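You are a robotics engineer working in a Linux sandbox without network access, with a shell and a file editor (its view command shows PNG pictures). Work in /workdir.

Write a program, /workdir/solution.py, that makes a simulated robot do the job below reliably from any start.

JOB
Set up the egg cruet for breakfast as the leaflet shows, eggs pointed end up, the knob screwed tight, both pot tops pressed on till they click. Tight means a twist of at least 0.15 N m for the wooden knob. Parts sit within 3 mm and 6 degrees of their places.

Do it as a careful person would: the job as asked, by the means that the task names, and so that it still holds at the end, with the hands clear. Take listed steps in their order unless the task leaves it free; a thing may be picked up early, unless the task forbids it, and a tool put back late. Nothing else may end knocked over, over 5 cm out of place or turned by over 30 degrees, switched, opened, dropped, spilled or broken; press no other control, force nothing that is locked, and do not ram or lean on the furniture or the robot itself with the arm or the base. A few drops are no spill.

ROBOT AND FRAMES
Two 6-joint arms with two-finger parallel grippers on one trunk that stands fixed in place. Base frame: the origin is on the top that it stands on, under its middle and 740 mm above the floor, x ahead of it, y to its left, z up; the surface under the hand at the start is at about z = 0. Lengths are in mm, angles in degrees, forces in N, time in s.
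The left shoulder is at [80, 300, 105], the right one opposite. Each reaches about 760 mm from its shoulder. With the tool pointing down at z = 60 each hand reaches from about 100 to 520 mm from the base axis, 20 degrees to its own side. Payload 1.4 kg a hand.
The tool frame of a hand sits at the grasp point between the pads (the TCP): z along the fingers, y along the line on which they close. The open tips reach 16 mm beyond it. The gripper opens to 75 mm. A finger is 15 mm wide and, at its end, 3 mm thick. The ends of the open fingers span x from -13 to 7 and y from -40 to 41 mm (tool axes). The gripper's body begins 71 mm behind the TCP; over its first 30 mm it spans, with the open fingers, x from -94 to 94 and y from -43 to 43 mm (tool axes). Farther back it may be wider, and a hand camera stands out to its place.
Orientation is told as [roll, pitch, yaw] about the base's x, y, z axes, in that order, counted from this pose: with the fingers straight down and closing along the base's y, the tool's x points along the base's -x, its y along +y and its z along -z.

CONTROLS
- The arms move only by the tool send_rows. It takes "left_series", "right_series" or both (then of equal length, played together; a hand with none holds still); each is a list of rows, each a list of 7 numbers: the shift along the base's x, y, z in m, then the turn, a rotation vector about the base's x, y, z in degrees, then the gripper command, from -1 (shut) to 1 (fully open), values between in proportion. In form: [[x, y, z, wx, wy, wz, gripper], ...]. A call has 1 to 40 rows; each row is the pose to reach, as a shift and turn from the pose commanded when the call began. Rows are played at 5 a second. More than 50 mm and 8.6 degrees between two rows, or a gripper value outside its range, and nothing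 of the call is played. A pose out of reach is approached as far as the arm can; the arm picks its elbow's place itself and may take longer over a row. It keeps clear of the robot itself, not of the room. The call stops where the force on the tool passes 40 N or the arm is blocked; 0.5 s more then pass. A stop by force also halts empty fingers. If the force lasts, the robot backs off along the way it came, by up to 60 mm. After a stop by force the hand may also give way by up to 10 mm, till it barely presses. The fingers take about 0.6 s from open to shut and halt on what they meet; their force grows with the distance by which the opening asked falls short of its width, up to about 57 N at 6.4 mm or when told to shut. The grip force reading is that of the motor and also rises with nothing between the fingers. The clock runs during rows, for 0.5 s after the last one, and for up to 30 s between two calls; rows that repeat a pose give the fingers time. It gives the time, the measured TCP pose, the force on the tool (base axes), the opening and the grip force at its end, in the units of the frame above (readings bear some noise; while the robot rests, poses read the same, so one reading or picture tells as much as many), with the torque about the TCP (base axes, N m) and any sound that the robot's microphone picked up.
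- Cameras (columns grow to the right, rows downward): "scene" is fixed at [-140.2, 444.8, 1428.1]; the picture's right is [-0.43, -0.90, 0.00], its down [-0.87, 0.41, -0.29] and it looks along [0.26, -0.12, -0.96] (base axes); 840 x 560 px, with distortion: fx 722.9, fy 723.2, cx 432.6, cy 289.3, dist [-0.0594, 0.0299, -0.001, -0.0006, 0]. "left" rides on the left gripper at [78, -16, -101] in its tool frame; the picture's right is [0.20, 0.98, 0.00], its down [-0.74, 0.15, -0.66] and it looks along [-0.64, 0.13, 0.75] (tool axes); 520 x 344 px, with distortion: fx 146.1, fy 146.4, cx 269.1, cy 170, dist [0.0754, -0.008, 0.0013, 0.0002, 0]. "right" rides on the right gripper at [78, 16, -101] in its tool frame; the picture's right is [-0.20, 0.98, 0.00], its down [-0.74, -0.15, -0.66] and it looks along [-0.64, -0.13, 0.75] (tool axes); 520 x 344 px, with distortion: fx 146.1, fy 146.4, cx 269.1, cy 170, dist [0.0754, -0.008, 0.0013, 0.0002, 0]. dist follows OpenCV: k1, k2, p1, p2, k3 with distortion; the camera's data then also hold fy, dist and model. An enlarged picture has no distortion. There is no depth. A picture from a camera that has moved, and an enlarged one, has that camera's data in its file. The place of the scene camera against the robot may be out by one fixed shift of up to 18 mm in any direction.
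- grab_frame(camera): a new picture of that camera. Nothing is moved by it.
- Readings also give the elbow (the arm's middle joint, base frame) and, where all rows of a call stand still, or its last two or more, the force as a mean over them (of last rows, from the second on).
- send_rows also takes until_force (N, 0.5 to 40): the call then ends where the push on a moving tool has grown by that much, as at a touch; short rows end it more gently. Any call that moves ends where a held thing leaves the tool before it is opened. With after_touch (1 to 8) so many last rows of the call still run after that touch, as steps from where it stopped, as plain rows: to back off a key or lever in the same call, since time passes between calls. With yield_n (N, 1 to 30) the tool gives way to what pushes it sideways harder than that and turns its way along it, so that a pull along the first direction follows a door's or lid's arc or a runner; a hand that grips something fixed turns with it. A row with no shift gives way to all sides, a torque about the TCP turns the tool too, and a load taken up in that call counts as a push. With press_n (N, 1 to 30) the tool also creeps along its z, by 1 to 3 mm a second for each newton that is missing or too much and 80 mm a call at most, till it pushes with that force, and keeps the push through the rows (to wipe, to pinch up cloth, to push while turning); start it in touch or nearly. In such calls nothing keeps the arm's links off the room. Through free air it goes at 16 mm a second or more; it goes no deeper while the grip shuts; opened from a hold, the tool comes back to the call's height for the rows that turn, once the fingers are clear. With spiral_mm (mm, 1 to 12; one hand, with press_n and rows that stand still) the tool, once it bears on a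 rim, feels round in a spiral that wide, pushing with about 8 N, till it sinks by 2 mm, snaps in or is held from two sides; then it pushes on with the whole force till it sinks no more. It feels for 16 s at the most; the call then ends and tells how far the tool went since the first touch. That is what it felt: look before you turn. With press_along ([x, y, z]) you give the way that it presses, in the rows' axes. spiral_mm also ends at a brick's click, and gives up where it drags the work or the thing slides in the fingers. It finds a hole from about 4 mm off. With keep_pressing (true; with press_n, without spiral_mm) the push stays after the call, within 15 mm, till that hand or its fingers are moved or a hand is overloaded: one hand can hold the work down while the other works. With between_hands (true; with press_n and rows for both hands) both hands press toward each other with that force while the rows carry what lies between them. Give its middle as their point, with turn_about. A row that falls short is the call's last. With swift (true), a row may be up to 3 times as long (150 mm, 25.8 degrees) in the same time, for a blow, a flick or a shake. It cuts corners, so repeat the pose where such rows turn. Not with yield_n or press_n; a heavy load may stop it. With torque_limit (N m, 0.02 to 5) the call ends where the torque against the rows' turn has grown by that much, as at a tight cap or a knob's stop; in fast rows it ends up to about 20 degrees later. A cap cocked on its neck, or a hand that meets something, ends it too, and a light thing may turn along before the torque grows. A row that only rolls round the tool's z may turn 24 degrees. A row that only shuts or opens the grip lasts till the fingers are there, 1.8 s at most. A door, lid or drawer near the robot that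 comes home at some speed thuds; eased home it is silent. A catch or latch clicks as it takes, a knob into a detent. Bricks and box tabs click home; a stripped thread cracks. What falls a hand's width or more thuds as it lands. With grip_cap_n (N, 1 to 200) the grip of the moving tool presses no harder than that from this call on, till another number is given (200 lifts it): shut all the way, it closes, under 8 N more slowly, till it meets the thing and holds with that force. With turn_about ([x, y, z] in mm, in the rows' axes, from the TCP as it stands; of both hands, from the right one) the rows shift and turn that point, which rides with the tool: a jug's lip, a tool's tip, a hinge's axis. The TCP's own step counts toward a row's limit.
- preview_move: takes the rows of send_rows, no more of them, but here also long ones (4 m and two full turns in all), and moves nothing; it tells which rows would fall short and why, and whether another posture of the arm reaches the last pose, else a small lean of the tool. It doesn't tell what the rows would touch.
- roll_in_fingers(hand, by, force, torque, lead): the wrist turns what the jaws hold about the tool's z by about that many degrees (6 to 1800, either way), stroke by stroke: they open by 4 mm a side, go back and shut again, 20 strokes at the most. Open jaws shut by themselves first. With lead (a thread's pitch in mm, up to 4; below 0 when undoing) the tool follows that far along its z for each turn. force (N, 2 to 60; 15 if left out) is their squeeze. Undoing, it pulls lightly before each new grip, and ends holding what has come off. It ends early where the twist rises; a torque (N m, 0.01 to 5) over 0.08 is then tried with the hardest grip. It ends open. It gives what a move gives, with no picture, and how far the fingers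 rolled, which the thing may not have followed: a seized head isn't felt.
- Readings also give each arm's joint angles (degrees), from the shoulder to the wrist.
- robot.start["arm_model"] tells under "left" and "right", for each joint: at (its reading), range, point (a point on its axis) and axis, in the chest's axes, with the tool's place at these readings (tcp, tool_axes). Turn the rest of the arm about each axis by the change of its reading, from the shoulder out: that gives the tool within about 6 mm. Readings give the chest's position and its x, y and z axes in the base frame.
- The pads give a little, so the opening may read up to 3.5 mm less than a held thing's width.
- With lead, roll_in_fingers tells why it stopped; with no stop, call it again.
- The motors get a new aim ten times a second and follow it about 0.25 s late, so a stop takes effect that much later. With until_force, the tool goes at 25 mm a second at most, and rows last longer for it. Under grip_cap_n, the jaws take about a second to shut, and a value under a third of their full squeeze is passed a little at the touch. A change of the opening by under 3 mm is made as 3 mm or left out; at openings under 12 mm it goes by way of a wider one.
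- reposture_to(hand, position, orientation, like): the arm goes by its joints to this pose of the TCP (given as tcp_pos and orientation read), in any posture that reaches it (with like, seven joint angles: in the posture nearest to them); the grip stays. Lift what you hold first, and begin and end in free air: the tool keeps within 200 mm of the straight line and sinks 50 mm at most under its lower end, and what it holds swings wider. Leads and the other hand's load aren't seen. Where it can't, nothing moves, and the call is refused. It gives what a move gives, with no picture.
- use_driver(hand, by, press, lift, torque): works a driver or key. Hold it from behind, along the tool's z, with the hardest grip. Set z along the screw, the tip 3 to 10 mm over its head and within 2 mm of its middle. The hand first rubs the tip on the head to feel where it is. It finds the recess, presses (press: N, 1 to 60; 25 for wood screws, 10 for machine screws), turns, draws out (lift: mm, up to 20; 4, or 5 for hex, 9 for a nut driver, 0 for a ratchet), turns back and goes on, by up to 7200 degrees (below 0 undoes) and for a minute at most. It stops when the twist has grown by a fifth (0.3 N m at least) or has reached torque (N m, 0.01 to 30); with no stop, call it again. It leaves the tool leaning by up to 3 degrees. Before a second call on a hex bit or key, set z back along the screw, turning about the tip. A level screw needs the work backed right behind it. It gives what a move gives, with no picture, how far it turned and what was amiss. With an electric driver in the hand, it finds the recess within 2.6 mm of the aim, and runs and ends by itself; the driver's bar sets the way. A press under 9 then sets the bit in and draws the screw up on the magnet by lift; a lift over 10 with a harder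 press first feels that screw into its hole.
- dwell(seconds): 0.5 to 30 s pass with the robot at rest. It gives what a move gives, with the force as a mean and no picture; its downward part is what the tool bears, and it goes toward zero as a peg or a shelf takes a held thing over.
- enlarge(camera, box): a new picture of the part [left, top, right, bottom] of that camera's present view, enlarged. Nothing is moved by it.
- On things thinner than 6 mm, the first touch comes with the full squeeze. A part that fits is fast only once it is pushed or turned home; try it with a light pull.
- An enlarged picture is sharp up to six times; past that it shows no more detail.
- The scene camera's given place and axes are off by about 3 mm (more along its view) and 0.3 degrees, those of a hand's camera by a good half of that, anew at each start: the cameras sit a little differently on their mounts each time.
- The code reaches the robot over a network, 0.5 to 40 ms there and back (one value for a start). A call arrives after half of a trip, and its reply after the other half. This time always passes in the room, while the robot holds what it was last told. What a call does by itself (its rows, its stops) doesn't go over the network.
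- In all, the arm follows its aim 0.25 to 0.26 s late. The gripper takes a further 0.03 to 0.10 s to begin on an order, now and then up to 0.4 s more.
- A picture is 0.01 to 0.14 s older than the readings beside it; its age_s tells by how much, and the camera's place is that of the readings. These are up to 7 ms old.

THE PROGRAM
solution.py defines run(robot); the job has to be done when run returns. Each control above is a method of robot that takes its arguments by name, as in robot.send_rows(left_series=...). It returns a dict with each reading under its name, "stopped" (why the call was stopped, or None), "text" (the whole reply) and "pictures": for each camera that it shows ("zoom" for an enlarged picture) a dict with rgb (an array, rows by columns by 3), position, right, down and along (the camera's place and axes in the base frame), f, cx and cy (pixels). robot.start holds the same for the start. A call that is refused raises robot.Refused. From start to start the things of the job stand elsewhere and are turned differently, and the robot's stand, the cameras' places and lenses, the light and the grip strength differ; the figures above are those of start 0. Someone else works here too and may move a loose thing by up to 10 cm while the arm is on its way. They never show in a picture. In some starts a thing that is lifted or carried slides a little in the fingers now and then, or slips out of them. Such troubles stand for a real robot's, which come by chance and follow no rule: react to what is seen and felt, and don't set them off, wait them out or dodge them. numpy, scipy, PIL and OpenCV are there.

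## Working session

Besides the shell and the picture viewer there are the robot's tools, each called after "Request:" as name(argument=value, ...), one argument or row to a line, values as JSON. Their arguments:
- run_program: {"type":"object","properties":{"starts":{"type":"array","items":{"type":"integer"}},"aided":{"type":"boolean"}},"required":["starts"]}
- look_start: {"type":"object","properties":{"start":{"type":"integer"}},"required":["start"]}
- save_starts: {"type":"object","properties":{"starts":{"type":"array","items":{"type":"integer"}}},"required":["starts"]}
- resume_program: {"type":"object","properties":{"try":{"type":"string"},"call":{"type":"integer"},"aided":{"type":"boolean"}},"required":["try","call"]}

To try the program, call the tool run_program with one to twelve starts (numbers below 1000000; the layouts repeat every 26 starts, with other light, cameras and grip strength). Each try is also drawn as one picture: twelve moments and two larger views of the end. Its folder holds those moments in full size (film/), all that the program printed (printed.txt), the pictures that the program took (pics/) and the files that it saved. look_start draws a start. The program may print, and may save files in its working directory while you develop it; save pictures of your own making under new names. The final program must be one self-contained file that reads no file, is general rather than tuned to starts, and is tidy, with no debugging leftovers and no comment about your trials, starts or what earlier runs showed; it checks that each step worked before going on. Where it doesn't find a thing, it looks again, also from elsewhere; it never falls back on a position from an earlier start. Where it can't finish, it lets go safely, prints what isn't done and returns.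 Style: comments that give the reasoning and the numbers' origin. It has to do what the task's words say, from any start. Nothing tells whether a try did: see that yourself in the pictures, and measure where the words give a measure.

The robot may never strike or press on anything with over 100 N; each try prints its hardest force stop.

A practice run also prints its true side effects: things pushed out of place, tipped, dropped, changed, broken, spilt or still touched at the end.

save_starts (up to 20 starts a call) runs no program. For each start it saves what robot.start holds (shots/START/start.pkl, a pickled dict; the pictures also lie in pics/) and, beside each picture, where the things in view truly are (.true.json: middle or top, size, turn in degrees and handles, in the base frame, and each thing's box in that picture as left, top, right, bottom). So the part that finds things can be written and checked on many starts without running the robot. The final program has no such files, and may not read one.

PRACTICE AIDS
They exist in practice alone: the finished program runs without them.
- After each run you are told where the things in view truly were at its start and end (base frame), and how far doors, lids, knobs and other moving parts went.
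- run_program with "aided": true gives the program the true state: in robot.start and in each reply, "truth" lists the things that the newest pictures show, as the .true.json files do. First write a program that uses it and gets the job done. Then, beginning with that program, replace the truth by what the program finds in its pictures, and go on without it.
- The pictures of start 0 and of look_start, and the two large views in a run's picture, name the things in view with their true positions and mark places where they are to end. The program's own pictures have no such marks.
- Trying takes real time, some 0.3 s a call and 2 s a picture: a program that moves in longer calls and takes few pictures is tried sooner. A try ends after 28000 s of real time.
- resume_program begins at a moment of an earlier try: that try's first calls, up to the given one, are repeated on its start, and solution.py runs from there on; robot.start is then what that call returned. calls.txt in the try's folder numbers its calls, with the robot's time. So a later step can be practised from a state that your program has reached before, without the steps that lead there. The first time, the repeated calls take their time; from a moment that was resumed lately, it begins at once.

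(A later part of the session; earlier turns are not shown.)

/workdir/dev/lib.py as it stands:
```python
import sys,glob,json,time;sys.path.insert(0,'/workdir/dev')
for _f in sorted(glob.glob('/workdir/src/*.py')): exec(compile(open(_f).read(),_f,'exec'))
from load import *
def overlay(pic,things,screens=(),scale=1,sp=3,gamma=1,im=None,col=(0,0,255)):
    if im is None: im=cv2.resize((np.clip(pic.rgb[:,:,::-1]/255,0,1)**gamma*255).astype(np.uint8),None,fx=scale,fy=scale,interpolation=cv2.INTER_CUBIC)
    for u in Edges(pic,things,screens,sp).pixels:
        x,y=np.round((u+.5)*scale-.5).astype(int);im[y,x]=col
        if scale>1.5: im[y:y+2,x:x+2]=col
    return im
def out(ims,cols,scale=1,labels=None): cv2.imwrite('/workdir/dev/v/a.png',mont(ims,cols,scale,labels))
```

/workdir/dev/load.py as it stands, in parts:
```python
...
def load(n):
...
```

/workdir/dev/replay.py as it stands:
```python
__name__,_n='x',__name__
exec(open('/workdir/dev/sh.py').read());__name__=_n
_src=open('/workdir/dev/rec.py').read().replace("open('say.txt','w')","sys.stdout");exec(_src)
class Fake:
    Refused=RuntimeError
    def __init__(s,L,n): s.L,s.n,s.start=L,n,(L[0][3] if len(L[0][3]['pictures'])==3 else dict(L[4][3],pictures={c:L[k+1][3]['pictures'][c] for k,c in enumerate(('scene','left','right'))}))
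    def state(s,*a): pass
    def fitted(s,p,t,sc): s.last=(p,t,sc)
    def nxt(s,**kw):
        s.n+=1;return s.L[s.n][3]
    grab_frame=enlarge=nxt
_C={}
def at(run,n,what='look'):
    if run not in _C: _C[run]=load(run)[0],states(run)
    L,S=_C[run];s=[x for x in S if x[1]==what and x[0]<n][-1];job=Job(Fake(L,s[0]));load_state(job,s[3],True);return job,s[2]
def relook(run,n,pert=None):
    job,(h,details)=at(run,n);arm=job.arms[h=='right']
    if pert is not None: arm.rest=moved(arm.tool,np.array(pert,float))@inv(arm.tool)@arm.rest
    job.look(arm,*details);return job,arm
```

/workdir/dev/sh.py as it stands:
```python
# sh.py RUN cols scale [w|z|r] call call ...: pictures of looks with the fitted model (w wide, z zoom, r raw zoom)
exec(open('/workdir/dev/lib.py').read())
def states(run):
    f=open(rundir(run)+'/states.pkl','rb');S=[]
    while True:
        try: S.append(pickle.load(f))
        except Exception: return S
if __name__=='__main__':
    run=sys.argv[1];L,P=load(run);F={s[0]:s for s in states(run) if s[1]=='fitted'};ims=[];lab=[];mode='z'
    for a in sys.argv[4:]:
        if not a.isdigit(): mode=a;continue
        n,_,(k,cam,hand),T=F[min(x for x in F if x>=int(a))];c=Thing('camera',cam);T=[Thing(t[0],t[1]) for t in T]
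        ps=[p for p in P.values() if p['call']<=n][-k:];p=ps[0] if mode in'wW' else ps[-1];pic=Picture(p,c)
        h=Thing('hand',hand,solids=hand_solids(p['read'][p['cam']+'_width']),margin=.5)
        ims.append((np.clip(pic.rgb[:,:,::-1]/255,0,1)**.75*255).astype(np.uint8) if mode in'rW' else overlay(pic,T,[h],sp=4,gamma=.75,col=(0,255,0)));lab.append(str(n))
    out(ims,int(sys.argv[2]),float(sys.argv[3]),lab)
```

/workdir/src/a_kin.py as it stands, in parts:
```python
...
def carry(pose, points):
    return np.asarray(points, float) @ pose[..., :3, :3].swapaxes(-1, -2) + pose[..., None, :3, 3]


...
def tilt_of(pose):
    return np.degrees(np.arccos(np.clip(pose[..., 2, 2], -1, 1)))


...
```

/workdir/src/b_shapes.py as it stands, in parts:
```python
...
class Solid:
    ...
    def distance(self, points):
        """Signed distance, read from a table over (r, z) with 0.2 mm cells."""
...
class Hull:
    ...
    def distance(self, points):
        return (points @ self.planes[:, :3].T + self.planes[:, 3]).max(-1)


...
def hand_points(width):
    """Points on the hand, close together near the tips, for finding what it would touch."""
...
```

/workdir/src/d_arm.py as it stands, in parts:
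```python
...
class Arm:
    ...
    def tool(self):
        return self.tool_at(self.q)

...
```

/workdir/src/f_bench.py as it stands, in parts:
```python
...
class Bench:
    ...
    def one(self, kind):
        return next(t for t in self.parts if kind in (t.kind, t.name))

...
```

```bash
cd /workdir; s(){ awk -v a=$2 -v b=$3 '$1>=a && $1<=b' runs/026_start$1/say.txt | grep -v " sink " | cut -c1-190; echo; }; s 48 0 12; s 48 186 225; s 48 296 325; s 48 660 715; s 48 750 785
```

```text
2 travel right 2 [-115.  -14.   96.   73.    0.   -0.]
4 travel left 2 [ 35. -14.  96.  73.   0.  -0.]
6 cand base 0.89>0.89@372,17/0
6 cand tray 0.91>0.91@316,287/0 0.68>0.68@204,-275/0 0.60>0.60@371,-285/0
6 cand leaflet 1.17>1.17@527,8/30 0.70>0.70@531,121/30
6 cand block 1.03>1.03@461,-286/0
11 eye [-0.   -0.    3.41] [0.56 0.44 0.79 0.71]

186 look left 0.65  cam [ 0.34 -1.65  0.32 -0.32 -0.1  -0.09]
186   steer [ 3.39 -4.16  3.7  -0.44 -0.25 -0.39]
189 look left 0.65  cam [ 0.2   0.89 -0.03  0.01 -0.2   0.23]
189   steer [-0.48  1.02  1.27  0.14 -0.08  0.59]
192 look left 0.66  cam [ 0.17 -0.27 -0.1   0.09 -0.14 -0.19]
192   steer [-0.11 -0.31 -0.41  0.14 -0.25  0.07]
192   thing cup 0.67 561.0 [221.36 199.46   4.  ]
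193   shut 47.3 12.8 [ 0.39 -0.11 -0.25  0.21 -0.44 -0.12] [-0.1 -0.7  1.9]
196 look left 0.66  cam [-0.61  0.79  0.31 -0.15  0.22  0.09]
196   held 0.59 0.77  [ 0.18 -0.14 -0.19 -0.16  0.37  0.  ] 47.3
196   lifted 47.3 tilt 1.08 [-0.1  1.5 -1.7]
196 travel left 3 [-58.  18.  70.  70.  -9. -32.]
200 look left 0.49  cam [-5.03  0.88 -2.63 -0.29 -1.45 -0.05] tray0.32/183
200   held 0.26 0.82 SLID [ 0.83  2.55  1.28 -3.33  0.55 -0.  ] 47.3
200 travel left 2 [-47.  31.  73.  71. -17. -42.]
203 look left 0.48  cam [-3.59 -0.81  1.16  0.16 -0.59 -0.03] tray0.07/187
203   held 0.80 0.81  [-0.04  0.04  0.09 -0.    0.1  -0.  ] 47.3
204   second look tray 0.25 233.0 [18.79 -6.21  0.    0.    0.   -0.75]
204 LOST tray [ 312.58 -255.87    0.  ] 0.25 187.0
204 TROUBLE the tray is not where it was
206 look left 0.56  cam [-0.25  0.84  0.19 -0.04 -0.17  0.01]
206   held 0.56 0.68  [-0.92  0.22  1.34 -0.11  0.71 -0.  ] 47.3
206 cand tray 0.84>0.84@330,-303/0
206 MOVE cup left 0.61 [316. -40. 101.] to [319. -35.  14.] lean 16 yaw -1 
206 travel left 2 [-47.  33.  71.  74. -19. -58.]
209 look left 0.53  cam [ 0.22 -0.1   1.04 -0.19 -0.03  0.05]
209   held 0.80 0.80  [-0.03  0.02  0.1   0.05  0.01 -0.  ] 47.3
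209   steer [-0.03 -0.29 -1.05  0.02  0.83  0.29]
212 look left 0.53  cam [ 0.83  0.69 -0.27  0.01  0.07  0.08] gallery0.33/18
212   held 0.80 0.80  [ 0.03  0.    0.08  0.05  0.06 -0.  ] 47.3
212   steer [ 0.54  1.08  1.42 -0.18  0.37  0.12]
215 look left 0.54  cam [-0.15  0.02  0.07  0.   -0.01 -0.06]
215   held 0.78 0.79  [ 0.08  0.01  0.06  0.04  0.09 -0.  ] 47.3
215   steer [ 0.44 -1.01 -1.19 -0.48  0.04  0.03]
218 look left 0.54  cam [ 0.12 -0.07 -0.17 -0.1  -0.03  0.1 ]
218   held 0.79 0.79  [ 0.06  0.01  0.07  0.04  0.07 -0.  ] 47.3
218   steer [ 0.19 -0.2   0.71 -0.02 -0.23 -0.13]

301 look left 0.65  cam [ 0.23  0.12  0.1   0.03 -0.08  0.12] silver0.23/13
301   PLACED cup 0.72 518.0 [ 0.25 -0.47 -0.06] 0.06 0.0
301 MOVE salt right 0.95 [ 367. -322.    4.] to [371. 110.  14.] lean 30 yaw -45 
301 travel left 3 [ 55. -14.  96.  73.   0.  -0.]
303 travel right 3 [  6.  -7. 121.  45. -22. -42.]
306 look right 0.45  cam [-0.64 -3.28  3.08  0.24 -0.16  0.48] tray0.05/68 salt0.06/290 spoon0.34/19 spoon0.15/61
307   second look tray 0.12 145.0 [ 1.54 -1.72  0.    0.    0.    1.58]
307 LOST tray [ 330.17 -308.1     0.  ] 0.12 68.0
308   second look salt 0.66 279.0 [-0.02  5.38  0.    0.    0.    0.  ]
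308 TROUBLE the tray is not where it was
310 look right 0.64  cam [-0.26 -0.41 -0.75 -0.15  0.21 -0.36] spoon0.24/45
312 travel right 2 [-115.  -14.   96.   73.    0.   -0.]
314 travel left 2 [ 35. -14.  96.  73.   0.  -0.]
316 cand tray 0.59>0.59@356,-286/0
320 recheck base0.61 tray0.77 leaflet0.74 block0.72 gallery0.68 salt0.82 pepper0.65 gold0.69 silver0.59 knob0.24 nest0.81 nest0.73 nest0.73 nest0.74
320 travel left 2 [ 15. -14.  96.  73.  -0.  -0.]
321 travel right 2 [  5. -14.  96.  73.  -0.  -0.]
324 cand tray 1.22>1.22@351,-291/0

662 look right 0.59  cam [ 2.49 -1.36 -0.1  -0.31  0.37 -0.04] base0.34/129
662   held 0.68 0.68  [-0.07 -0.01  0.02 -0.06 -0.01 -0.1 ] 20.4
662 travel right 2 [44. 29. 60. 70. 19. 47.]
665 look right 0.53  cam [ 0.07  0.29  0.45 -0.36  0.24  0.31] egg0.30/84 silver0.24/13
665   held 0.65 0.66  [-0.08 -0.01 -0.02 -0.04 -0.05 -0.02] 20.4
665   steer [-3.27  5.11  6.12  0.56 -0.62  0.55]
668 look right 0.53  cam [ 0.73 -0.03  0.09 -0.05  0.17 -0.  ] egg0.26/74 column0.31/198
668   held 0.68 0.69  [-0.09 -0.01  0.03 -0.07 -0.08 -0.05] 20.4
668   steer [ 0.38 -0.96  0.45 -0.3   0.55  0.44]
671 look right 0.52  cam [-0.21  0.66 -0.32 -0.03  0.04 -0.02] egg0.23/71 column0.30/187
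671   held 0.71 0.71  [-0.02  0.01  0.01 -0.08  0.   -0.05] 20.4
671   steer [-0.18 -0.52 -4.68 -0.45  0.73 -0.18]
674 look right 0.53  cam [-0.08  0.45  0.09 -0.02  0.01 -0.02] egg0.22/72 column0.33/201
674   held 0.69 0.69  [-0.07  0.01  0.05 -0.1  -0.07 -0.07] 20.4
674   steer [-0.15  0.62 -1.74 -0.18 -0.03  0.05]
682 look right 0.56  cam [-0.53 -0.01  0.46  0.07 -0.4   0.04] egg0.19/72 salt0.31/14
682   PLACED gallery 0.64 995.0 [ 0.43 -0.26  1.12] 0.39 -0.05
682 MOVE knob right 13.52 [ 293. -272.   12.] to [252. -12.  13.] lean 66 yaw -24 RELAY
682 travel right 3 [ 22.  -7. 127.  58.   3.  66.]
685 look right 0.56  cam [ 0.66  1.38  0.66  0.29 -0.19 -0.6 ] knob0.18/141 spoon0.32/40
686   second look knob 0.61 135.0 [ 0.92  5.25  0.   -0.    0.    7.01]
686   steer [-2.85 -0.42 -2.42  1.03 -4.69 -3.93]
689 look right 0.69  cam [ 1.61  0.08 -0.7   0.41 -0.34 -0.18] spoon0.34/44
689   steer [ 4.24 -0.46  0.84  0.17  0.08  0.05]
692 look right 0.71  cam [-0.07  0.05 -0.02  0.05 -0.04  0.02] spoon0.32/40
692   steer [-0.34 -0.5  -0.2   4.61 -0.22 -0.44]
695 look right 0.71  cam [ 0.38 -0.03 -0.2   0.15 -0.04 -0.15] spoon0.26/34
695   steer [-0.86  2.01 -2.08 -3.63  0.03  0.73]
698 look right 0.72  cam [-0.03 -0.27 -0.05 -0.2  -0.06  0.11] spoon0.34/41
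698   steer [ 0.72 -1.53  0.77 -2.46  1.27  0.44]
701 look right 0.72  cam [-0.51  0.55  0.04 -0.07  0.09  0.08]
701   steer [ 0.2  -0.55  0.41  4.75  0.43  0.36]
704 look right 0.72  cam [ 0.03  0.72 -0.07  0.19 -0.02  0.05]
704   steer [-0.46  2.16 -1.05 -4.22  0.29  0.19]
707 look right 0.71  cam [-0.07 -0.78  0.45 -0.27  0.04 -0.15]
707   steer [-0.33 -2.72  1.47  4.1   0.15  0.13]
710 look right 0.72  cam [ 0.01  0.1  -0.45  0.2   0.01  0.02]
710   steer [ 0.21  2.76 -1.69 -4.08  0.77  0.7 ]
711 TROUBLE the right hand does not come to its mark
712 MOVE knob left 13.7 [ 293. -268.   15.] to [198. 360.  17.] lean 66 yaw 69 RELAY
712 travel right 2 [-55. -14.  96.  73.  -0.   0.]
714 travel left 3 [-62.  51.  54.  42. -27. -24.]

751 look left 0.83  cam [ 0.09 -0.05 -0.13 -0.03 -0.05  0.05]
751   held 0.58 0.66  [-0.12  0.03  0.32  1.03 -2.72  0.02] 34.7
751   steer [-1.98  2.37 -0.72 -4.38 -0.22  0.24]
754 look left 0.80  cam [-0.09  0.2  -0.19 -0.11 -0.05  0.25]
754   held 0.61 0.67  [ 0.2  -0.01 -0.25  0.6   4.71 -0.03] 34.7
754   steer [ 0.44 -2.22  0.2  -0.41 -0.12 -0.25]
757 look left 0.81  cam [ 0.38 -0.67  0.11 -0.03  0.05 -0.19]
757   held 0.63 0.70  [ 0.18 -0.04 -0.11  0.59  3.45 -0.06] 34.7
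757   steer [-0.54 -0.33 -0.6  -0.15  0.12  0.32]
765 look left 0.65  cam [-0.56 -0.19  0.18  0.   -0.02  0.11] knob0.17/146
766   second look knob 0.17 137.0 [ 0.98 -0.72 -0.    0.   -0.   -0.28]
766 LOST knob [198.23 360.44  16.85] 0.17 146.0
766 TROUBLE the knob is not where it was
768 look left 0.80  cam [-0.94 -0.61  0.95  0.11  0.1  -0.23]
772 cand knob 1.03>1.14@198,387/89
772 MOVE knob left 12.72 [198. 387.  17.] to [198. 360.  17.] lean 66 yaw 39 RELAY
772 travel left 2 [ 36. -16. 133.  59.   7.  54.]
775 look left 0.79  cam [-0.16 -0.8  -0.2  -0.14 -0.06 -0.2 ]
775   steer [ 0.82 -0.34  2.32  0.27  0.09  0.38]
778 look left 0.79  cam [-0.15  0.55 -0.33  0.03  0.02  0.28]
778   steer [-0.17  2.52 -2.04 -3.01 -1.27 -0.51]
781 look left 0.78  cam [-0.14 -0.36  0.15 -0.08 -0.05  0.03]
781   steer [ 1.21 -0.99  0.65 -2.98 -0.29  0.12]
784 look left 0.78  cam [ 0.44 -0.28 -0.24 -0.1  -0.03  0.01]
784   steer [ 0.67 -0.96  1.18 -4.08  0.62 -0.09]
```

```bash
cd /workdir; export OMP_NUM_THREADS=1; cat dev/cmd.py; cat dev/t30.py; sed -n 690,712p runs/026_start48/calls.txt | cut -c1-200
```

```text
# commanded joint angles, rebuilt from a log
exec(open('/workdir/dev/lib.py').read())
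def tool_of(r,h): return inv(frame((60.,300*SIDE[h],0)))@frame(r[h+'_tcp_pos'],Rotation.from_euler('xyz',r[h+'_orientation'],degrees=True).as_matrix())@FINGERS_DOWN
def commands(run):
    L,P=load(run);O=[]
    for h in SIDE:
        cmd=tool_of(L[0][3],h);last=cmd
        for n,name,kw,r,tag in L:
            if h+'_tcp_pos' not in r: continue
            now=tool_of(r,h)
            if name=='send_rows' and h+'_series' in kw:
                rows=np.array(kw[h+'_series']);new=moved(cmd,np.r_[rows[-1,:3]*1000,rows[-1,3:6]])
                if r['stopped']: new=now
                O.append(dict(h=h,n=n,rows=rows,c0=cmd,c1=new,m0=last,m1=now,m2=now,stop=r['stopped'],text=r['text'],F=r[h+'_force'],t=r['t']));cmd=new
            elif O and O[-1]['n']==n-1 and O[-1]['h']==h: O[-1]['m2']=now
            last=now
    return O
if __name__=='__main__':
    np.set_printoptions(precision=2,suppress=True,linewidth=250,floatmode='fixed',sign=' ')
    for o in commands(sys.argv[1]):
        if int(sys.argv[2])<=o['n']<=int(sys.argv[3]):
            c0,c1,m0,m1=(joints_for(o[k]) for k in('c0','c1','m0','m1'))
            print(o['n'],len(o['rows']),'step',c1-c0,'got',m1-m0,'lag',c1-m1)
__name__='x'
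exec(open('/workdir/dev/cmd.py').read())
np.set_printoptions(precision=1,suppress=True,linewidth=250,floatmode='fixed',sign=' ')
for o in commands(sys.argv[1]):
    if int(sys.argv[2])<=o['n']<=int(sys.argv[3]):
        print(o['n'],o['h'][0],len(o['rows']),'q',joints_for(o['m1']),'asked',change(o['c0'],o['c1']),'got',change(o['m0'],o['m1']),'lag',change(o['m1'],o['c1']))
        if len(sys.argv)>4: print('    ',o['text'][:int(sys.argv[4])].replace('\n',' | '))
690 865.0 s send_rows
691 865.0 s grab_frame
692 865.2 s enlarge
693 867.8 s send_rows
694 867.8 s grab_frame
695 867.9 s enlarge
696 870.5 s send_rows
697 870.5 s grab_frame
698 870.7 s enlarge
699 873.3 s send_rows
700 873.3 s grab_frame
701 873.5 s enlarge
702 876.0 s send_rows
703 876.1 s grab_frame
704 876.2 s enlarge
705 878.8 s send_rows
706 878.9 s grab_frame
707 879.0 s enlarge
708 881.6 s send_rows
709 881.6 s grab_frame
710 881.8 s enlarge
711 884.4 s send_rows
712 888.1 s send_rows
```

```bash
cd /workdir; cat src/g_plan.py
```

```text
# ---------------------------------------------------------------- choosing grips and ways

Grip = collections.namedtuple("Grip", "height depth squeeze")
# How high on a part the pads meet it, how far beyond the TCP they do so, and their force in N.
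GRIPS = {
    "column": Grip(40.5, 6.0, 25),
    "cup": Grip(43.0, 6.0, 15),
    "egg": Grip(24.3, 10.0, 6),
    "pot": Grip(33.0, 6.0, 20),
    "top": Grip(10.0, 9.5, 30),
    "gallery": Grip(14.5, 10.5, 30),
    "knob": Grip(21.5, 7.0, 15),
    "spoon": Grip(89.7, 5.0, 20),
}
HOVER = 10.0  # how far over a seat's mouth a part is carried
HOP = 8.0  # what setting a part down on the way costs, on the scale of `grip_costs`


def grip_pose(kind, heading, lean):
    return shift(Z, GRIPS[kind].height) @ aim(np.asarray(heading, float), lean) @ frame((1.0, 0, -GRIPS[kind].depth))


def grips_of(kind, lying):
    """Tool poses in the part's frame. Those in one row are the same to the part, by its symmetry."""
    headings = {"gallery": [[0, 90, 180, 270]], "spoon": [[0], [90], [180], [270]]}.get(kind, [range(0, 360, 15)])
    leans = [*range(-45, 56, 5)] + [-135, -120, -105, -90, -75, -60, 65, 75, 90, 105, 120, 135] * (kind != "spoon")
    grips = [grip_pose(kind, row, lean) for row in headings for lean in leans]
    if lying and kind == "spoon":
        # It lies so flat that the lower corner of the 9 mm fingertips may pass its middle by only 2.5 mm.
        grips += [grip_pose(kind, [heading], lean) @ shift(Z, (2.5 - 4.5 * abs(np.cos(np.radians(lean)))) - 11.0)
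                  for heading in (0, 180) for lean in (-105, -90, -75, -60, 60, 75, 90, 105)]
    if lying and kind in ("knob", "pot"):
        # In a tight corner, these can also be taken by their two ends.
        grips += [shift(Z, size_of(kind)[2] / 2) @ aim(np.array(headings[0], float), 90.0) @ turn(Z, roll) @ frame((1.0, 0, -8.0))
                  for roll in (90.0, -90.0)]
    return np.array(grips)


def width_at(kind, grip):
    return {"column": 23.0, "gallery": 21.1}.get(kind) or size_of(kind)[np.abs(grip[:3, 1]).argmax()]


def opening_for(kind, grip, spare):
    return min(round(width_at(kind, grip) + 2 * spare), 75)


def rise_for(kind):
    """How far the hand must rise from its grip for the fingertips to pass over the part."""
    return size_of(kind)[2] - GRIPS[kind].height - GRIPS[kind].depth + 26.0


def posture_costs(arm, q):
    spare, room = arm.slack(q), own_room(q)
    return np.where((spare < 2) | (room < 8), np.inf, np.maximum(8 - spare, 0) / 3 + np.maximum(35 - room, 0) / 6)


def drawn_out(arm, seat, slant, height):
    """The motion that draws a part so high out of its seat, leaning toward the arm by `slant` degrees as it comes free."""
    mouth = seat.pose[:3, 3] + seat.depth * Z
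    # The wrist needs about a degree of lean for each 5 mm of height.
    lean = np.maximum(slant + (np.asarray(height) - seat.depth) / 5, 0) * (slant > 0)
    return frame(mouth) @ turn(unit(np.cross(mouth - arm.foot[:3, 3], Z)), lean) @ shift(Z, height) @ frame(-mouth)


def best_slant(arm, kind, seat, tools):
    """The slant at which to leave or enter a seat, and its cost. Only the gallery's short, roomy slots allow any."""
    slants = np.array([0.0, 1.5, 4.0, 6.5] if seat.host.kind == "gallery" else [0.0])

    def cost(slant, height):
        return posture_costs(arm, arm.joints(drawn_out(arm, seat, slant, height) @ tools)) + slant ** 2 / 12

    # The way is hardest at its top, or where the leaning begins.
    costs = np.array([np.maximum(cost(s, max(rise_for(kind), seat.depth + HOVER)), cost(s, seat.depth - 5 * s)) for s in slants])
    return slants[costs.argmin(0)], costs.min(0)


def grip_costs(arm, kind, grips, seat, relief, spare, shunned):
    """How awkward each grip is for a part in this seat: about 1 for a small drawback, infinite if it can't be done."""
    pose, depth = seat.pose, seat.depth
    tools = pose @ grips
    q = arm.joints(tools)
    cost = np.maximum(posture_costs(arm, q), best_slant(arm, kind, seat, tools)[1])
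    if kind == "knob" and depth:
        # It must be turned clockwise a little, three headings, before the thread holds it.
        cost[np.isinf([np.roll(cost, k, axis=1) for k in (1, 2, 3)]).any(0)] = np.inf
    # At 15 degrees of lean the camera sees both the foot of a part and the place under it.
    lean = np.degrees(np.arctan2(-tools[..., 2, 0], -tools[..., 2, 2]))
    cost += np.abs(lean - 15) ** 1.5 / 150 + (q[..., 5] / 110) ** 2
    # Held by its faces, a spoon shows the camera only its edge.
    cost += 2.0 * (kind == "spoon") * np.abs(grips[..., 0, 1])
    cost += np.where(np.abs(tools[..., 2, 1]) > 0.2, np.inf, 100 * tools[..., 2, 1] ** 2)
    for hand, tool in shunned:
        cost += 5.0 * (hand == arm.hand) * np.exp(-(change(tool, tools) ** 2).sum(-1) / 30 ** 2)
    for row in np.flatnonzero(np.isfinite(cost).any(1)):
        able = np.isfinite(cost[row])
        hand = hand_points(opening_for(kind, grips[row, 0], spare))
        points = carry(tools[row, able], hand)
        for margin, price in ((2, np.inf), (6, 2.5), (12, 1.0)):
            cost[row, able] += np.where(relief.gap(points, margin).min(-1) < -1.0, price, 0)
        cost[row, able] += np.maximum(14 - relief.gap(points[:, hand[:, 2] < -15], 6).min(-1), 0).clip(0, 14) / 4
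        # The robot keeps its hands well away from the mast at the origin; the other arm's shoulder can't be swung aside.
        cost[row, able] += np.maximum(110 - norm(points[..., :2], axis=-1).min(-1), 0) / 10
        cost[row, able] += np.maximum(100 - norm(np.linspace(arm.foot[:2, 3], pose[:2, 3], 20), axis=1).min(), 0) / 5
        cost[row, able] += np.where(norm(points[..., :2] - arm.foot[:2, 3] * (1, -1), axis=-1).min(-1) < 110, np.inf, 0)
        # The camera must see the mouth of the seat from above it, and the part as it is gripped.
        lens = (tools[row, able] @ arm.mount)[:, :3, 3]
        for eye, mark in ((lens + (depth + 5) * Z, pose[:3, 3] + (depth + 6) * Z), (lens, tools[row, able, :3, 3])):
            sight = mark + np.linspace(0.13, 1, 30)[:, None, None] * (eye - mark)
            cost[row, able] += 1.5 * (relief.gap(sight, 2).min(0) < 0) + 1.0 * (relief.gap(sight, 6).min(0) < 0)
    return cost


Move = collections.namedtuple("Move", "cost thing goal arm grip seat grip_there")


def plan(bench, thing, goal):
    """The first move of the best chain of moves that brings the thing to its goal."""
    relief = Relief([t for t in bench.things if t is not thing] + [bench.stand])
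    grips = grips_of(thing.kind, tilt_of(thing.pose) > 30)

    def costs(seat, spare):
        return np.array([grip_costs(arm, thing.kind, grips, seat, relief, spare, bench.shunned) for arm in bench.arms])

    here = np.full((2,) + grips.shape[:2], np.inf)
    for a, arm in enumerate(bench.arms):
        if arm.held is thing:
            # The grip as it truly is takes the place of the one most like it.
            row, column = np.unravel_index(np.argmin(norm(rotvec(grips @ arm.in_hand), axis=-1)), grips.shape[:2])
            grips[row], here[a, row] = grips[row] @ inv(arm.in_hand @ grips[row, column]), 0.0
    if np.isinf(here).all():
        here = costs(bench.perch(thing), 8.0)
    seats, there = [goal], costs(goal, 6.0)[None]
    if (here.min(-1) + there.min(-1)).min() > HOP + 1:
        seats += bench.relays(thing, relief)
        there = np.array([there[0]] + [costs(s, 8.0) for s in seats[1:]])
    best = there.min(-1)
    links = (best[:, None] + best).min((2, 3)) + HOP
    to_go = np.where(np.arange(len(seats)) == 0, 0.0, np.inf)
    for _ in range(3):
        to_go = np.minimum(to_go, (links + to_go).min(1))
    total = here.min(-1) + best + to_go[:, None, None]
    s, a, row = np.unravel_index(np.argmin(total), total.shape)
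    return Move(total.min(), thing, goal, bench.arms[a], grips[row, here[a, row].argmin()], seats[s], grips[row, there[s, a, row].argmin()])


def posture(swing, reach=250.0, height=220.0, heading=0.0, lean=25.0):
    return joints_for(turn(Z, swing) @ frame((reach, 0, height)) @ aim(heading, lean))


def way_to(bench, arm, goal):
    """Corners of the shortest clear way to the joint angles `goal`, through poses above and around both ends."""
    relief = Relief([t for t in bench.things if t is not arm.held] + [bench.stand])
    other = bench.other(arm).body(bench.other(arm).q)
    points = np.r_[hand_points(round(arm.width)), carry(arm.in_hand, arm.held.skin(4.0)) if arm.held else hand_points(round(arm.jaws))[:80]]

    def around(q):
        tool, (ahead, across, _) = arm.tool_at(q), rot(q[0] * Z).T
        shifts = grid((0, -70), (0, -60, 60), (0, 25, 60, 105, 160))[1:] @ [ahead, across, Z]
        # A hand that leans farther reaches higher.
        tries = arm.joints(frame(tool[:3, 3] + shifts[:, None], rot(np.outer((0, -12, -25, -45), across)) @ tool[:3, :3]))
        return [row[able][0] for row, able in zip(tries, arm.slack(tries) > 1) if able.any()] + [posture(q[0], height=270.0, lean=30.0)]

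    nodes = np.array([arm.q, goal] + around(arm.q) + around(goal))
    # The ends may be tight; what counts is that the way from them, and straight over them, is no tighter.
    ends = carry(arm.tool_at(nodes[:2]), points)
    leeway = {margin: np.minimum(relief.gap(ends, margin + 2) - 1, least) for margin, least in ((0, 4.0), (6, 2.0))}

    def toll(a, b):
        q, at = rows_along(nodes[[a, b]], 0.25), [k for k in (a, b) if k < 2]
        swept = carry(arm.tool_at(q), points)
        over = np.abs(swept - ends[:, None])[..., :2].max(-1) < 4
        over[at] = True
        if (any((relief.gap(swept, margin) < np.where(over, least[:, None], 4.0).min(0)).any() for margin, least in leeway.items())
                or own_room(q).min() < (own_room(nodes[:2]) - 2)[at].min(initial=25.0) or other.distance(swept[::3, ::5]).min() < 25):
            return np.inf
        return 1.0 * (relief.gap(swept, 12).min(1) < 6).sum() + 0.35 * (relief.gap(swept, 24).min(1) < 18).sum()

    lengths, weighed = np.abs(nodes[:, None] - nodes).max(-1) / 60 + 0.3, set()
    while True:
        total, before = dijkstra(lengths, indices=0, return_predecessors=True)
        if np.isinf(total[1]):
            raise Trouble(f"no clear way for the {arm.hand} hand")
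        route = [1]
        while route[0]:
            route.insert(0, before[route[0]])
        legs = set(zip(route, route[1:])) - weighed
        if not legs:
            return nodes[route]
        for leg in legs:
            lengths[leg] += toll(*leg)
        weighed |= legs
```

```bash
cd /workdir; export OMP_NUM_THREADS=1; python dev/cmd.py 26_48 684 710; python dev/t30.py 26_48 690 710; echo; python dev/cmd.py 26_48 776 790; s(){ awk -v a=$2 -v b=$3 '$1>=a && $1<=b' runs/026_start$1/say.txt | grep -v " sink " | cut -c1-190; echo; }; s 59 575 614 | grep -v "look\|held";python dev/cmd.py 26_59 586 612; s 39 985 1000;  python dev/t30.py 26_39 995 998 400
```

```text
687 11 step [-0.22  7.38  0.95 -3.38  0.57  4.20] got [-0.29  7.30  0.41 -2.93  0.09  4.65] lag [-0.19  0.06  0.56 -0.51  0.05  0.08]
690 9 step [ 0.59 -0.75  0.97 -0.27 -0.12 -0.65] got [ 0.47 -0.90  1.07 -0.30 -0.00 -0.58] lag [-0.07  0.21  0.46 -0.48 -0.07  0.00]
693 9 step [ 2.96  2.26 -1.27  0.97 -3.81 -2.90] got [ 3.24  2.37 -0.95  0.60 -3.57 -3.00] lag [-0.35  0.10  0.13 -0.11 -0.31  0.11]
696 9 step [-2.87 -1.74  0.40 -0.08  3.02  2.45] got [-3.12 -1.80  0.35  0.03  2.76  2.55] lag [-0.10  0.16  0.19 -0.22 -0.05  0.01]
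699 9 step [-0.93 -2.03  1.58 -1.59  1.76  0.62] got [-0.92 -1.97  1.39 -1.45  1.55  0.62] lag [-0.11  0.10  0.38 -0.36  0.17  0.01]
702 9 step [ 3.28  1.72 -0.67  0.24 -4.23 -3.91] got [ 3.15  1.77 -0.57  0.11 -3.86 -4.02] lag [ 0.01  0.06  0.28 -0.24 -0.20  0.12]
705 9 step [-3.20 -2.24  1.03 -0.59  3.52  3.22] got [-3.22 -2.54  1.11 -0.44  3.26  3.53] lag [ 0.03  0.36  0.19 -0.39  0.06 -0.18]
708 9 step [ 3.26  2.09 -0.84  0.09 -3.57 -3.59] got [ 3.39  2.34 -0.89 -0.07 -3.15 -3.50] lag [-0.11  0.10  0.25 -0.24 -0.36 -0.28]
690 r 9 q [ 22.1  -0.6 128.5  55.3   4.0  70.0] asked [-4.3  0.5 -0.8 -0.1 -0.1 -0.0] got [-4.5  0.3 -0.7  0.0 -0.1 -0.1] lag [-0.8 -0.8 -2.6 -0.1  0.2 -0.1]
693 r 9 q [  25.4    1.8  127.5   55.9    0.5   67.0] asked [-0.1  0.9 -0.4 -4.5  0.3  0.4] got [-1.3  2.4 -2.3 -4.3  0.4  0.5] lag [ 0.4 -2.3 -0.7 -0.3 -0.0 -0.2]
696 r 9 q [ 22.3  -0.0 127.9  55.9   3.2  69.5] asked [ 1.3 -2.4  2.5  3.5 -0.1 -0.7] got [ 1.9 -4.1  3.2  3.3 -0.2 -0.8] lag [-0.2 -0.7 -1.3 -0.1  0.1 -0.1]
699 r 9 q [ 21.3  -2.0 129.3  54.5   4.8  70.1] asked [-0.6  1.4 -0.2  2.4 -1.3 -0.4] got [ 0.1  1.0  0.4  2.2 -1.3 -0.4] lag [-0.9 -0.3 -2.0  0.1  0.2 -0.1]
702 r 9 q [ 24.5  -0.2 128.7  54.6   0.9  66.1] asked [-0.6  1.0 -0.9 -4.6 -0.3 -0.4] got [-1.2  1.5 -1.7 -4.3 -0.2 -0.7] lag [-0.3 -0.8 -1.1 -0.2 -0.0  0.1]
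705 r 9 q [ 21.3  -2.7 129.8  54.2   4.2  69.6] asked [ 0.9 -2.6  1.6  4.1 -0.4 -0.1] got [ 0.8 -3.7  2.6  3.9 -0.6  0.2] lag [-0.2  0.3 -2.1 -0.0  0.2 -0.2]
708 r 9 q [ 24.7  -0.4 128.9  54.1   1.0  66.1] asked [-0.1  3.2 -2.0 -4.0 -0.1 -0.2] got [-0.1  5.1 -3.0 -3.6  0.1  0.0] lag [-0.2 -1.6 -1.1 -0.4 -0.1 -0.4]

776 11 step [ 0.51  2.61  6.38 -9.04 -0.39 -0.86] got [ 1.15  3.08  6.57 -9.66 -0.86 -1.54] lag [-0.36  0.01  0.18 -0.13 -0.11  0.16]
779 9 step [-3.40 -1.03  0.16  0.87  3.66  3.52] got [-3.58 -1.15  0.15  0.86  3.36  3.86] lag [-0.18  0.13  0.18 -0.11  0.19 -0.18]
782 9 step [-1.96 -1.33  1.16 -0.77  2.92  1.47] got [-2.40 -1.82  1.24 -0.51  3.04  1.84] lag [ 0.27  0.61  0.10 -0.38  0.07 -0.55]
785 9 step [-2.62 -2.36  2.16 -1.68  3.65  2.22] got [-2.35 -2.01  2.36 -2.15  3.66  1.64] lag [-0.01  0.26 -0.09  0.09  0.06  0.02]
788 2 step [ 0.00  0.00  0.00  0.00  0.00  0.00] got [-0.07  0.01  0.11 -0.04  0.05 -0.01] lag [ 0.06  0.25 -0.21  0.13  0.02  0.03]
789 3 step [-0.03 -1.08 -2.20  3.28  0.00  0.03] got [ 0.07 -1.17 -1.78  3.30 -0.03  0.03] lag [-0.03  0.35 -0.63  0.12  0.06  0.02]
581   PLACED gallery 0.65 997.0 [-0.36  0.06  0.36] 0.13 -0.14
581 MOVE knob right 4.09 [ 258. -186.   17.] to [371. 113. 113.] lean 65 yaw 0 
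581 travel left 3 [ 55. -14.  96.  73.   0.  -0.]
582 travel right 3 [ 15.  18. 107.  70.  13. -31.]
585   steer [ 0.9  -1.96 -1.2   2.95 -0.1  -1.16]
588   steer [ 0.11  4.4   2.11 -5.11  0.35  0.15]
592   steer [ 2.98  7.55  2.71  0.66 -0.78 -0.45]
596   steer [ 3.99  5.68  2.83  1.58 -1.07  0.09]
599   steer [ 3.63  2.28 -1.31  3.01 -0.1   0.47]
602   steer [ 2.88 -2.34 -2.53  1.09 -0.1  -0.57]
605   steer [-4.4  -2.53  0.7   1.25  1.28 -1.17]
608   steer [-7.72 -4.75  1.03 -0.58  2.41 -1.18]
611   steer [-2.41 -0.78  0.1  -0.99  1.08  0.12]
612 TROUBLE the right hand does not come to its mark
613 MOVE knob right 8.01 [ 261. -193.   18.] to [370. 114. 113.] lean 75 yaw 0 
613 travel right 2 [ 20.   8. 114.  62.   4. -35.]

586 11 step [ 2.03  3.44  2.78 -5.64 -2.25 -1.81] got [ 2.70  3.41  2.26 -5.10 -2.16 -2.41] lag [-0.33  0.28  0.35 -0.43 -0.04  0.25]
589 10 step [-2.91 -0.98  2.25 -2.17  3.44  4.31] got [-2.55 -1.17  1.65 -2.71  3.21  4.70] lag [-0.69  0.48  0.95  0.11  0.19 -0.14]
593 9 step [-0.88  0.31  0.73  0.13 -0.91  1.12] got [-0.86 -0.23  0.55 -0.71 -0.50  1.08] lag [-0.70  1.02  1.13  0.96 -0.22 -0.09]
597 9 step [-0.34  0.46  0.62  0.32 -1.23 -0.27] got [-0.11 -0.23  0.41 -0.09 -1.34 -0.50] lag [-0.94  1.70  1.34  1.36 -0.11  0.14]
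600 9 step [ 0.87 -0.58  0.31  0.73 -2.07 -2.41] got [ 0.23 -0.19  0.27  0.16 -2.12 -2.04] lag [-0.30  1.31  1.39  1.93 -0.05 -0.24]
603 9 step [ 1.23 -0.33 -0.18  0.77 -0.62 -1.01] got [ 1.01 -0.16  0.20  1.39 -0.46 -1.03] lag [-0.08  1.15  1.01  1.31 -0.21 -0.22]
606 9 step [ 1.28  0.32 -1.06 -0.14 -1.41 -0.73] got [ 1.16  0.61 -0.42  1.19 -1.61 -1.08] lag [ 0.04  0.85  0.37 -0.03 -0.01  0.13]
609 10 step [ 0.84 -0.29 -0.76 -1.38 -0.39  0.22] got [ 0.84 -0.05 -0.73 -0.85 -0.27  0.27] lag [ 0.04  0.61  0.34 -0.56 -0.12  0.08]
612 9 step [-0.31 -0.72  0.41 -1.01  0.45  0.37] got [-0.09 -0.45  0.32 -0.55  0.13  0.37] lag [-0.17  0.34  0.43 -1.02  0.20  0.08]
987 look left 0.53  cam [ 0.12  0.62  0.14 -0.02 -0.05  0.17] egg0.12/36 column0.33/175 knob0.31/45
987   steer [ 0.67  0.32  0.7  -0.24  0.07  0.09]
987   thing spoon 0.46 396.0 [335.23 208.5   30.  ]
988   shut 21.4 16.0 [ 0.35 -0.77  1.39 -0.23  0.07  0.09] [ 2.9 -0.2  0.4]
992 look left 0.53  cam [ 0.02 -0.68 -0.02  0.09  0.01 -0.1 ] egg0.28/77
992   held 0.24 0.49  [ 0.82  1.18 -0.98 -1.3   0.32  0.34] 21.1
992   lifted 21.1 tilt 1.25 [-1.4  0.6 -1.4]
992 travel left 3 [   6.   -9.   66.   83.  -25. -100.]
996 look left 0.53  cam [-5.54  1.03  3.08  0.26 -0.41 -0.24] leaflet0.35/220 column0.33/34 knob0.32/20 spoon0.29/40
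996   held 0.58 0.62  [-0.1  -0.23 -0.09  0.11 -0.14 -0.03] 20.8
996 travel left 2 [-12.  14.  68.  98. -14. -86.]
997 TROUBLE the left hand did not get where it was sent
997 MOVE spoon left 21.08 [443. 285. 301.] to [335. 209.  30.] lean 15 yaw 0 RELAY
997 travel left 2 [-19. -19.  87.  85.   4.  11.]

997 l 13 q [ -1.3  -0.1  67.9  87.6 -20.7 -94.4] asked [  -2.0  -60.1 -161.2    8.9   43.5   -0.6] got [ 14.8 -25.1 -70.8   0.5  17.2  -0.7] lag [-14.6 -34.3 -87.5   8.4  25.8  -2.0]
     t: 1317.2 | left_tcp_pos: [388.2, 274.9, 295.2] | left_orientation: [27.2, -16.8, -104.3] | left_force: [4.0, 0.3, 4.6] | left_wrist_torque: [0.01, -0.07, -0.01] | left_width: 20.8 | left_gripper_force: 41.6 | left_joint angles: [1.2, 0.0, 0.0, 67.8, 87.7, 69.2, -94.4] | left_elbow: [80.1, 300.1, 368.9] | left hand out of reach, approached as far as the arm can: row 6 (row 6: joint 4 at its end (1 is at the shoulde
998 l 20 q [-16.5 -17.2  85.1  85.2   0.4   0.7] asked [-121.9  -36.3  -24.6  -22.9   17.5   76.8] got [-121.2  -35.3  -24.7  -22.8   18.3   76.8] lag [-15.3 -35.2 -87.4 -23.1  10.5  -7.9]
     t: 1323.4 | left_tcp_pos: [267.0, 239.6, 270.5] | left_orientation: [0.1, -26.8, -15.7] | left_force: [2.3, -0.3, 4.6] | left_wrist_torque: [0.02, -0.03, -0.06] | left_width: 20.8 | left_gripper_force: 41.7 | left_joint angles: [16.5, -17.2, 0.0, 85.2, 85.2, 90.4, 0.7] | left_elbow: [4.0, 316.9, 357.1] | right_tcp_pos: [204.5, -503.4, 220.4] | right_orientation: [0.2, -25.0, -54.8] | right_force: [0.1, -0.5, 0.0] | right
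```

```bash
cd /workdir; export OMP_NUM_THREADS=1; rm -f dev/v/a.png; python dev/sh.py 26_59 3 1 w 585 588 596 z 585 588 592 596 602 608; awk '$1>=582 && $1<=640' runs/026_start59/say.txt | grep -v " sink " | cut -c1-160 | tail -32
```

```text
605   steer [-4.4  -2.53  0.7   1.25  1.28 -1.17]
608 look right 0.61  cam [ 0.09 -1.05 -0.01 -0.06  0.16 -0.33]
608   steer [-7.72 -4.75  1.03 -0.58  2.41 -1.18]
611 look right 0.61  cam [ 0.03 -0.96 -0.4  -0.14  0.1  -0.24]
611   steer [-2.41 -0.78  0.1  -0.99  1.08  0.12]
612 TROUBLE the right hand does not come to its mark
613 MOVE knob right 8.01 [ 261. -193.   18.] to [370. 114. 113.] lean 75 yaw 0 
613 travel right 2 [ 20.   8. 114.  62.   4. -35.]
616 look right 0.55  cam [ 2.94  0.51  1.53 -0.17 -0.23  0.03] block0.22/36 spoon0.21/29
616   steer [ 1.26  0.31  1.5   1.66 -3.91  0.77]
619 look right 0.52  cam [ 0.19  1.6   0.77 -0.02  0.23  0.45] block0.21/48
619   steer [-0.89  2.99  1.47 -5.52 -0.57  0.58]
622 look right 0.57  cam [-0.07  0.12  0.52  0.36 -0.13  1.77] base0.23/52
622   steer [ 0.54 -0.79 -1.17 -0.24 -0.1   0.4 ]
622   thing knob 0.51 198.0 [ 259.97 -192.37   21.45]
623   shut 24.6 10.8 [-0.53 -0.6  -1.67 -0.42  0.12  0.24] [-0.1  0.  -0.5]
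626 look right 0.65  cam [-0.09  0.29  0.08 -0.23 -0.13 -0.42] base0.26/65
626   held 0.18 0.66  [ 0.53 -0.78 -0.34  0.83  0.04 -0.  ] 24.6
626   lifted 24.6 tilt 90.57 [ 0.4  0.4 -1.9]
626 travel right 3 [ 59. -12. 101.  10. -14. -10.]
630 look right 0.87  cam [ 5.56  1.28 -4.06 -0.52 -0.04 -0.32]
630   held 0.72 0.75  [ 0.03  0.04 -0.16  0.09  0.31  0.  ] 24.8
630 travel right 2 [ 60.   5. 121. -28. -13. -10.]
633 look right 0.51  cam [ 2.13  0.77 -1.31 -0.02  0.69 -1.  ] cup0.33/31 egg0.35/54
633   held 0.71 0.73  [-0.2  -0.04  0.24  0.2   0.25 -0.  ] 24.6
633   steer [-1.92  0.03 12.78  1.19 -0.24 -0.88]
636 look right 0.53  cam [-0.54  1.51  0.17 -0.22 -0.07  0.3 ] base0.33/47 cup0.24/19 cup0.23/99 nest0.25/13
636   held 0.75 0.76  [ 0.05  0.   -0.13  0.05  0.16 -0.  ] 24.6
636   steer [-2.72  3.39  0.15 -0.22  0.05  0.77]
639 look right 0.53  cam [-0.65  0.46 -0.25 -0.01 -0.   -0.04] base0.23/49 cup0.27/23 cup0.21/94
639   held 0.76 0.76  [ 0.05  0.01 -0.11  0.13  0.14  0.  ] 24.6
639   steer [-0.32  1.39 -0.16 -0.08  0.03  0.29]
```

View /workdir/dev/v/a.png

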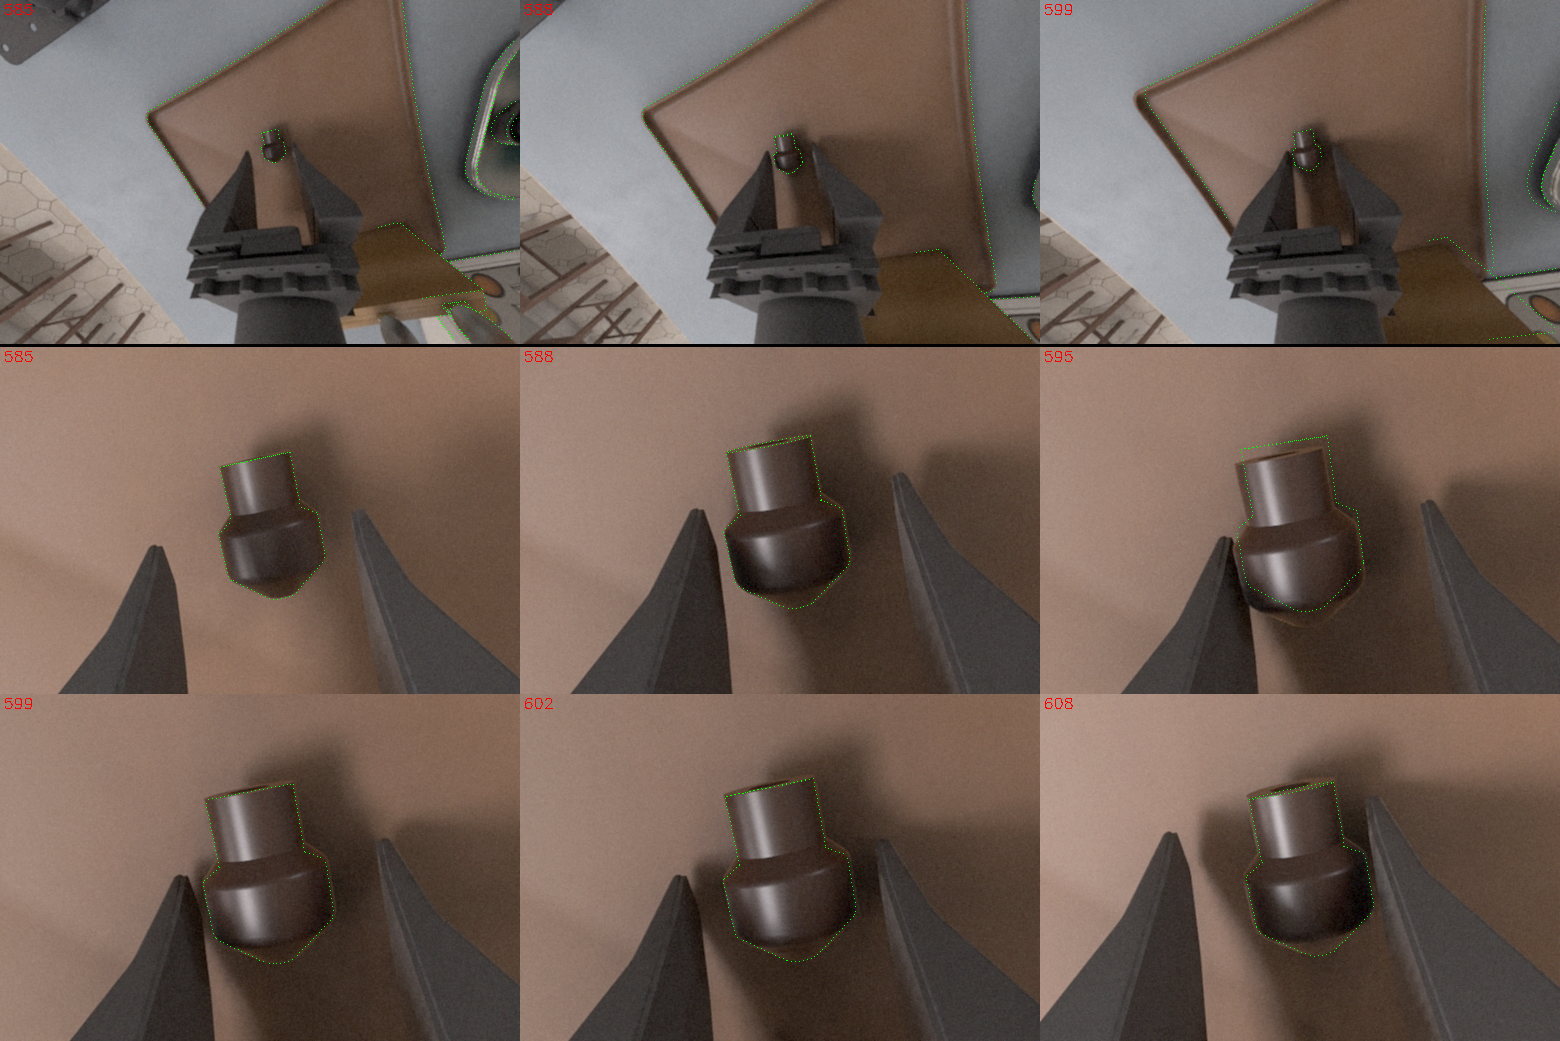

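```bash
cd /workdir; export OMP_NUM_THREADS=1; cat > dev/t37.py <<'E'
exec(open('/workdir/dev/replay.py').read())
run=sys.argv[1];L=load(run)[0];last={}
for n,name,kw,r,tag in L:
    for t in r.get('truth',[]):
        if any(k in t['name'] for k in sys.argv[4:]) and int(sys.argv[2])<=n<=int(sys.argv[3]):
            v=(t.get('centre'),t.get('yaw'),t.get('tilt'));k=(t['name'],round(t['centre'][1]/25) if 'spoon' in t['name'] or 'tray' in t['name'] else 0)
            if last.get(k)!=v: print(n,t['name'],v)
            last[k]=v
E
python dev/t37.py 26_59 580 626 block knob tray
cat > dev/t38.py <<'E'
exec(open('/workdir/dev/replay.py').read())
for n in (585,588,592,596,599,602,605,608):
    job,_=at('26_59',n);a=job.arms[1];P=hand_points(42);pts=carry(a.tool,P)
    print(n,a.tool[:3,3],[(t.name,t.distance(pts).min().round(1),P[t.distance(pts).argmin()]) for t in job.things if t.distance(pts).min()<25],job.one('knob').p,tilt_of(job.one('knob').pose).round(1))
L=_C['26_59'][0]
for n in range(582,613):
    if L[n][1]=='send_rows': print(n,L[n][3]['right_force'],L[n][3]['right_wrist_torque'])
E
python dev/t38.py | sed 's/np.float64//g;s/array//g'
```

```text
585 [ 279.48 -192.48   56.21] [('knob', (17.2), ([-5., 21., 16.]))] [ 258.41 -185.88   16.67] 89.4
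588 [ 281.98 -187.57   26.56] [('tray', (5.0), ([-5., 21., 16.])), ('block', (15.4), ([ -95.,   44., -100.])), ('knob', (5.2), ([ -1.54, -21.  ,  11.  ])), ('spoon', (24.5), ([ -95.,   44., -100.]))] [ 259.41 -186.17   16.24] 88.1
592 [ 286.78 -189.67   24.61] [('tray', (2.6), ([ -5., -21.,  16.])), ('block', (13.5), ([ -95.,   44., -100.])), ('knob', (5.5), ([  4.83, -21.  ,  11.  ])), ('spoon', (21.9), ([ -95.,   44., -100.])), ('spoon', (21.4), ([ -95.,   44., -100.]))] [ 259.22 -186.07   16.44] 88.9
596 [ 288.15 -193.14   26.03] [('tray', (4.2), ([ -5., -24.,  16.])), ('block', (13.6), ([ -95.,   44., -100.])), ('knob', (4.8), ([  4.83, -21.  ,  11.  ])), ('spoon', (21.9), ([ -95.,   44., -100.])), ('spoon', (21.3), ([ -95.,   44., -100.]))] [ 260.69 -191.04   17.4 ] 88.3
599 [ 289.03 -196.33   26.21] [('tray', (4.2), ([ -5., -24.,  16.])), ('block', (12.6), ([ -95.,   44., -100.])), ('knob', (5.9), ([  4.83, -21.  ,  11.  ])), ('spoon', (20.1), ([ -95.,   44., -100.])), ('spoon', (20.1), ([ -95.,   44., -100.]))] [ 262.74 -193.53   17.01] 88.8
602 [ 288.48 -199.74   24.8 ] [('tray', (3.8), ([ -5., -21.,  16.])), ('block', (12.5), ([ -95.,   44., -100.])), ('knob', (7.0), ([-2.79, 21.  ,  5.  ])), ('spoon', (20.7), ([ -95.,   44., -100.])), ('spoon', (20.6), ([ -95.,   44., -100.]))] [ 262.87 -193.73   19.  ] 87.2
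605 [ 280.96 -198.33   28.36] [('tray', (7.2), ([-5., 21., 16.])), ('block', (20.5), ([ -95.,   44., -100.])), ('knob', (6.1), ([-2.79, 21.  ,  5.  ]))] [ 262.51 -193.21   19.48] 86.1
608 [ 276.19 -198.78   27.96] [('tray', (5.8), ([-5., 24., 16.])), ('block', (24.5), ([ -95.,   44., -100.])), ('knob', (3.4), ([-11.42,  21.  ,   5.  ]))] [ 261.29 -192.48   18.37] 86.1
582 [0.8, -0.2, 0.0] [-0.01, 0.01, 0.05]
583 [-3.1, -1.2, -0.2] [-0.01, -0.03, 0.02]
586 [1.6, -0.1, 0.4] [0.06, 0.07, 0.06]
589 [1.5, 2.4, 2.4] [-0.04, -0.02, 0.0]
593 [1.0, 3.5, 3.3] [0.06, -0.1, -0.02]
597 [1.2, 2.1, 4.9] [0.05, -0.19, 0.05]
600 [2.1, 2.4, 3.8] [0.02, -0.17, -0.04]
603 [1.4, 1.0, 2.7] [0.08, -0.19, 0.03]
606 [-0.8, -0.8, 1.3] [0.01, 0.02, -0.01]
609 [0.6, -0.7, 2.1] [-0.06, 0.02, -0.02]
612 [3.8, 0.5, 4.0] [-0.03, 0.0, -0.04]
```

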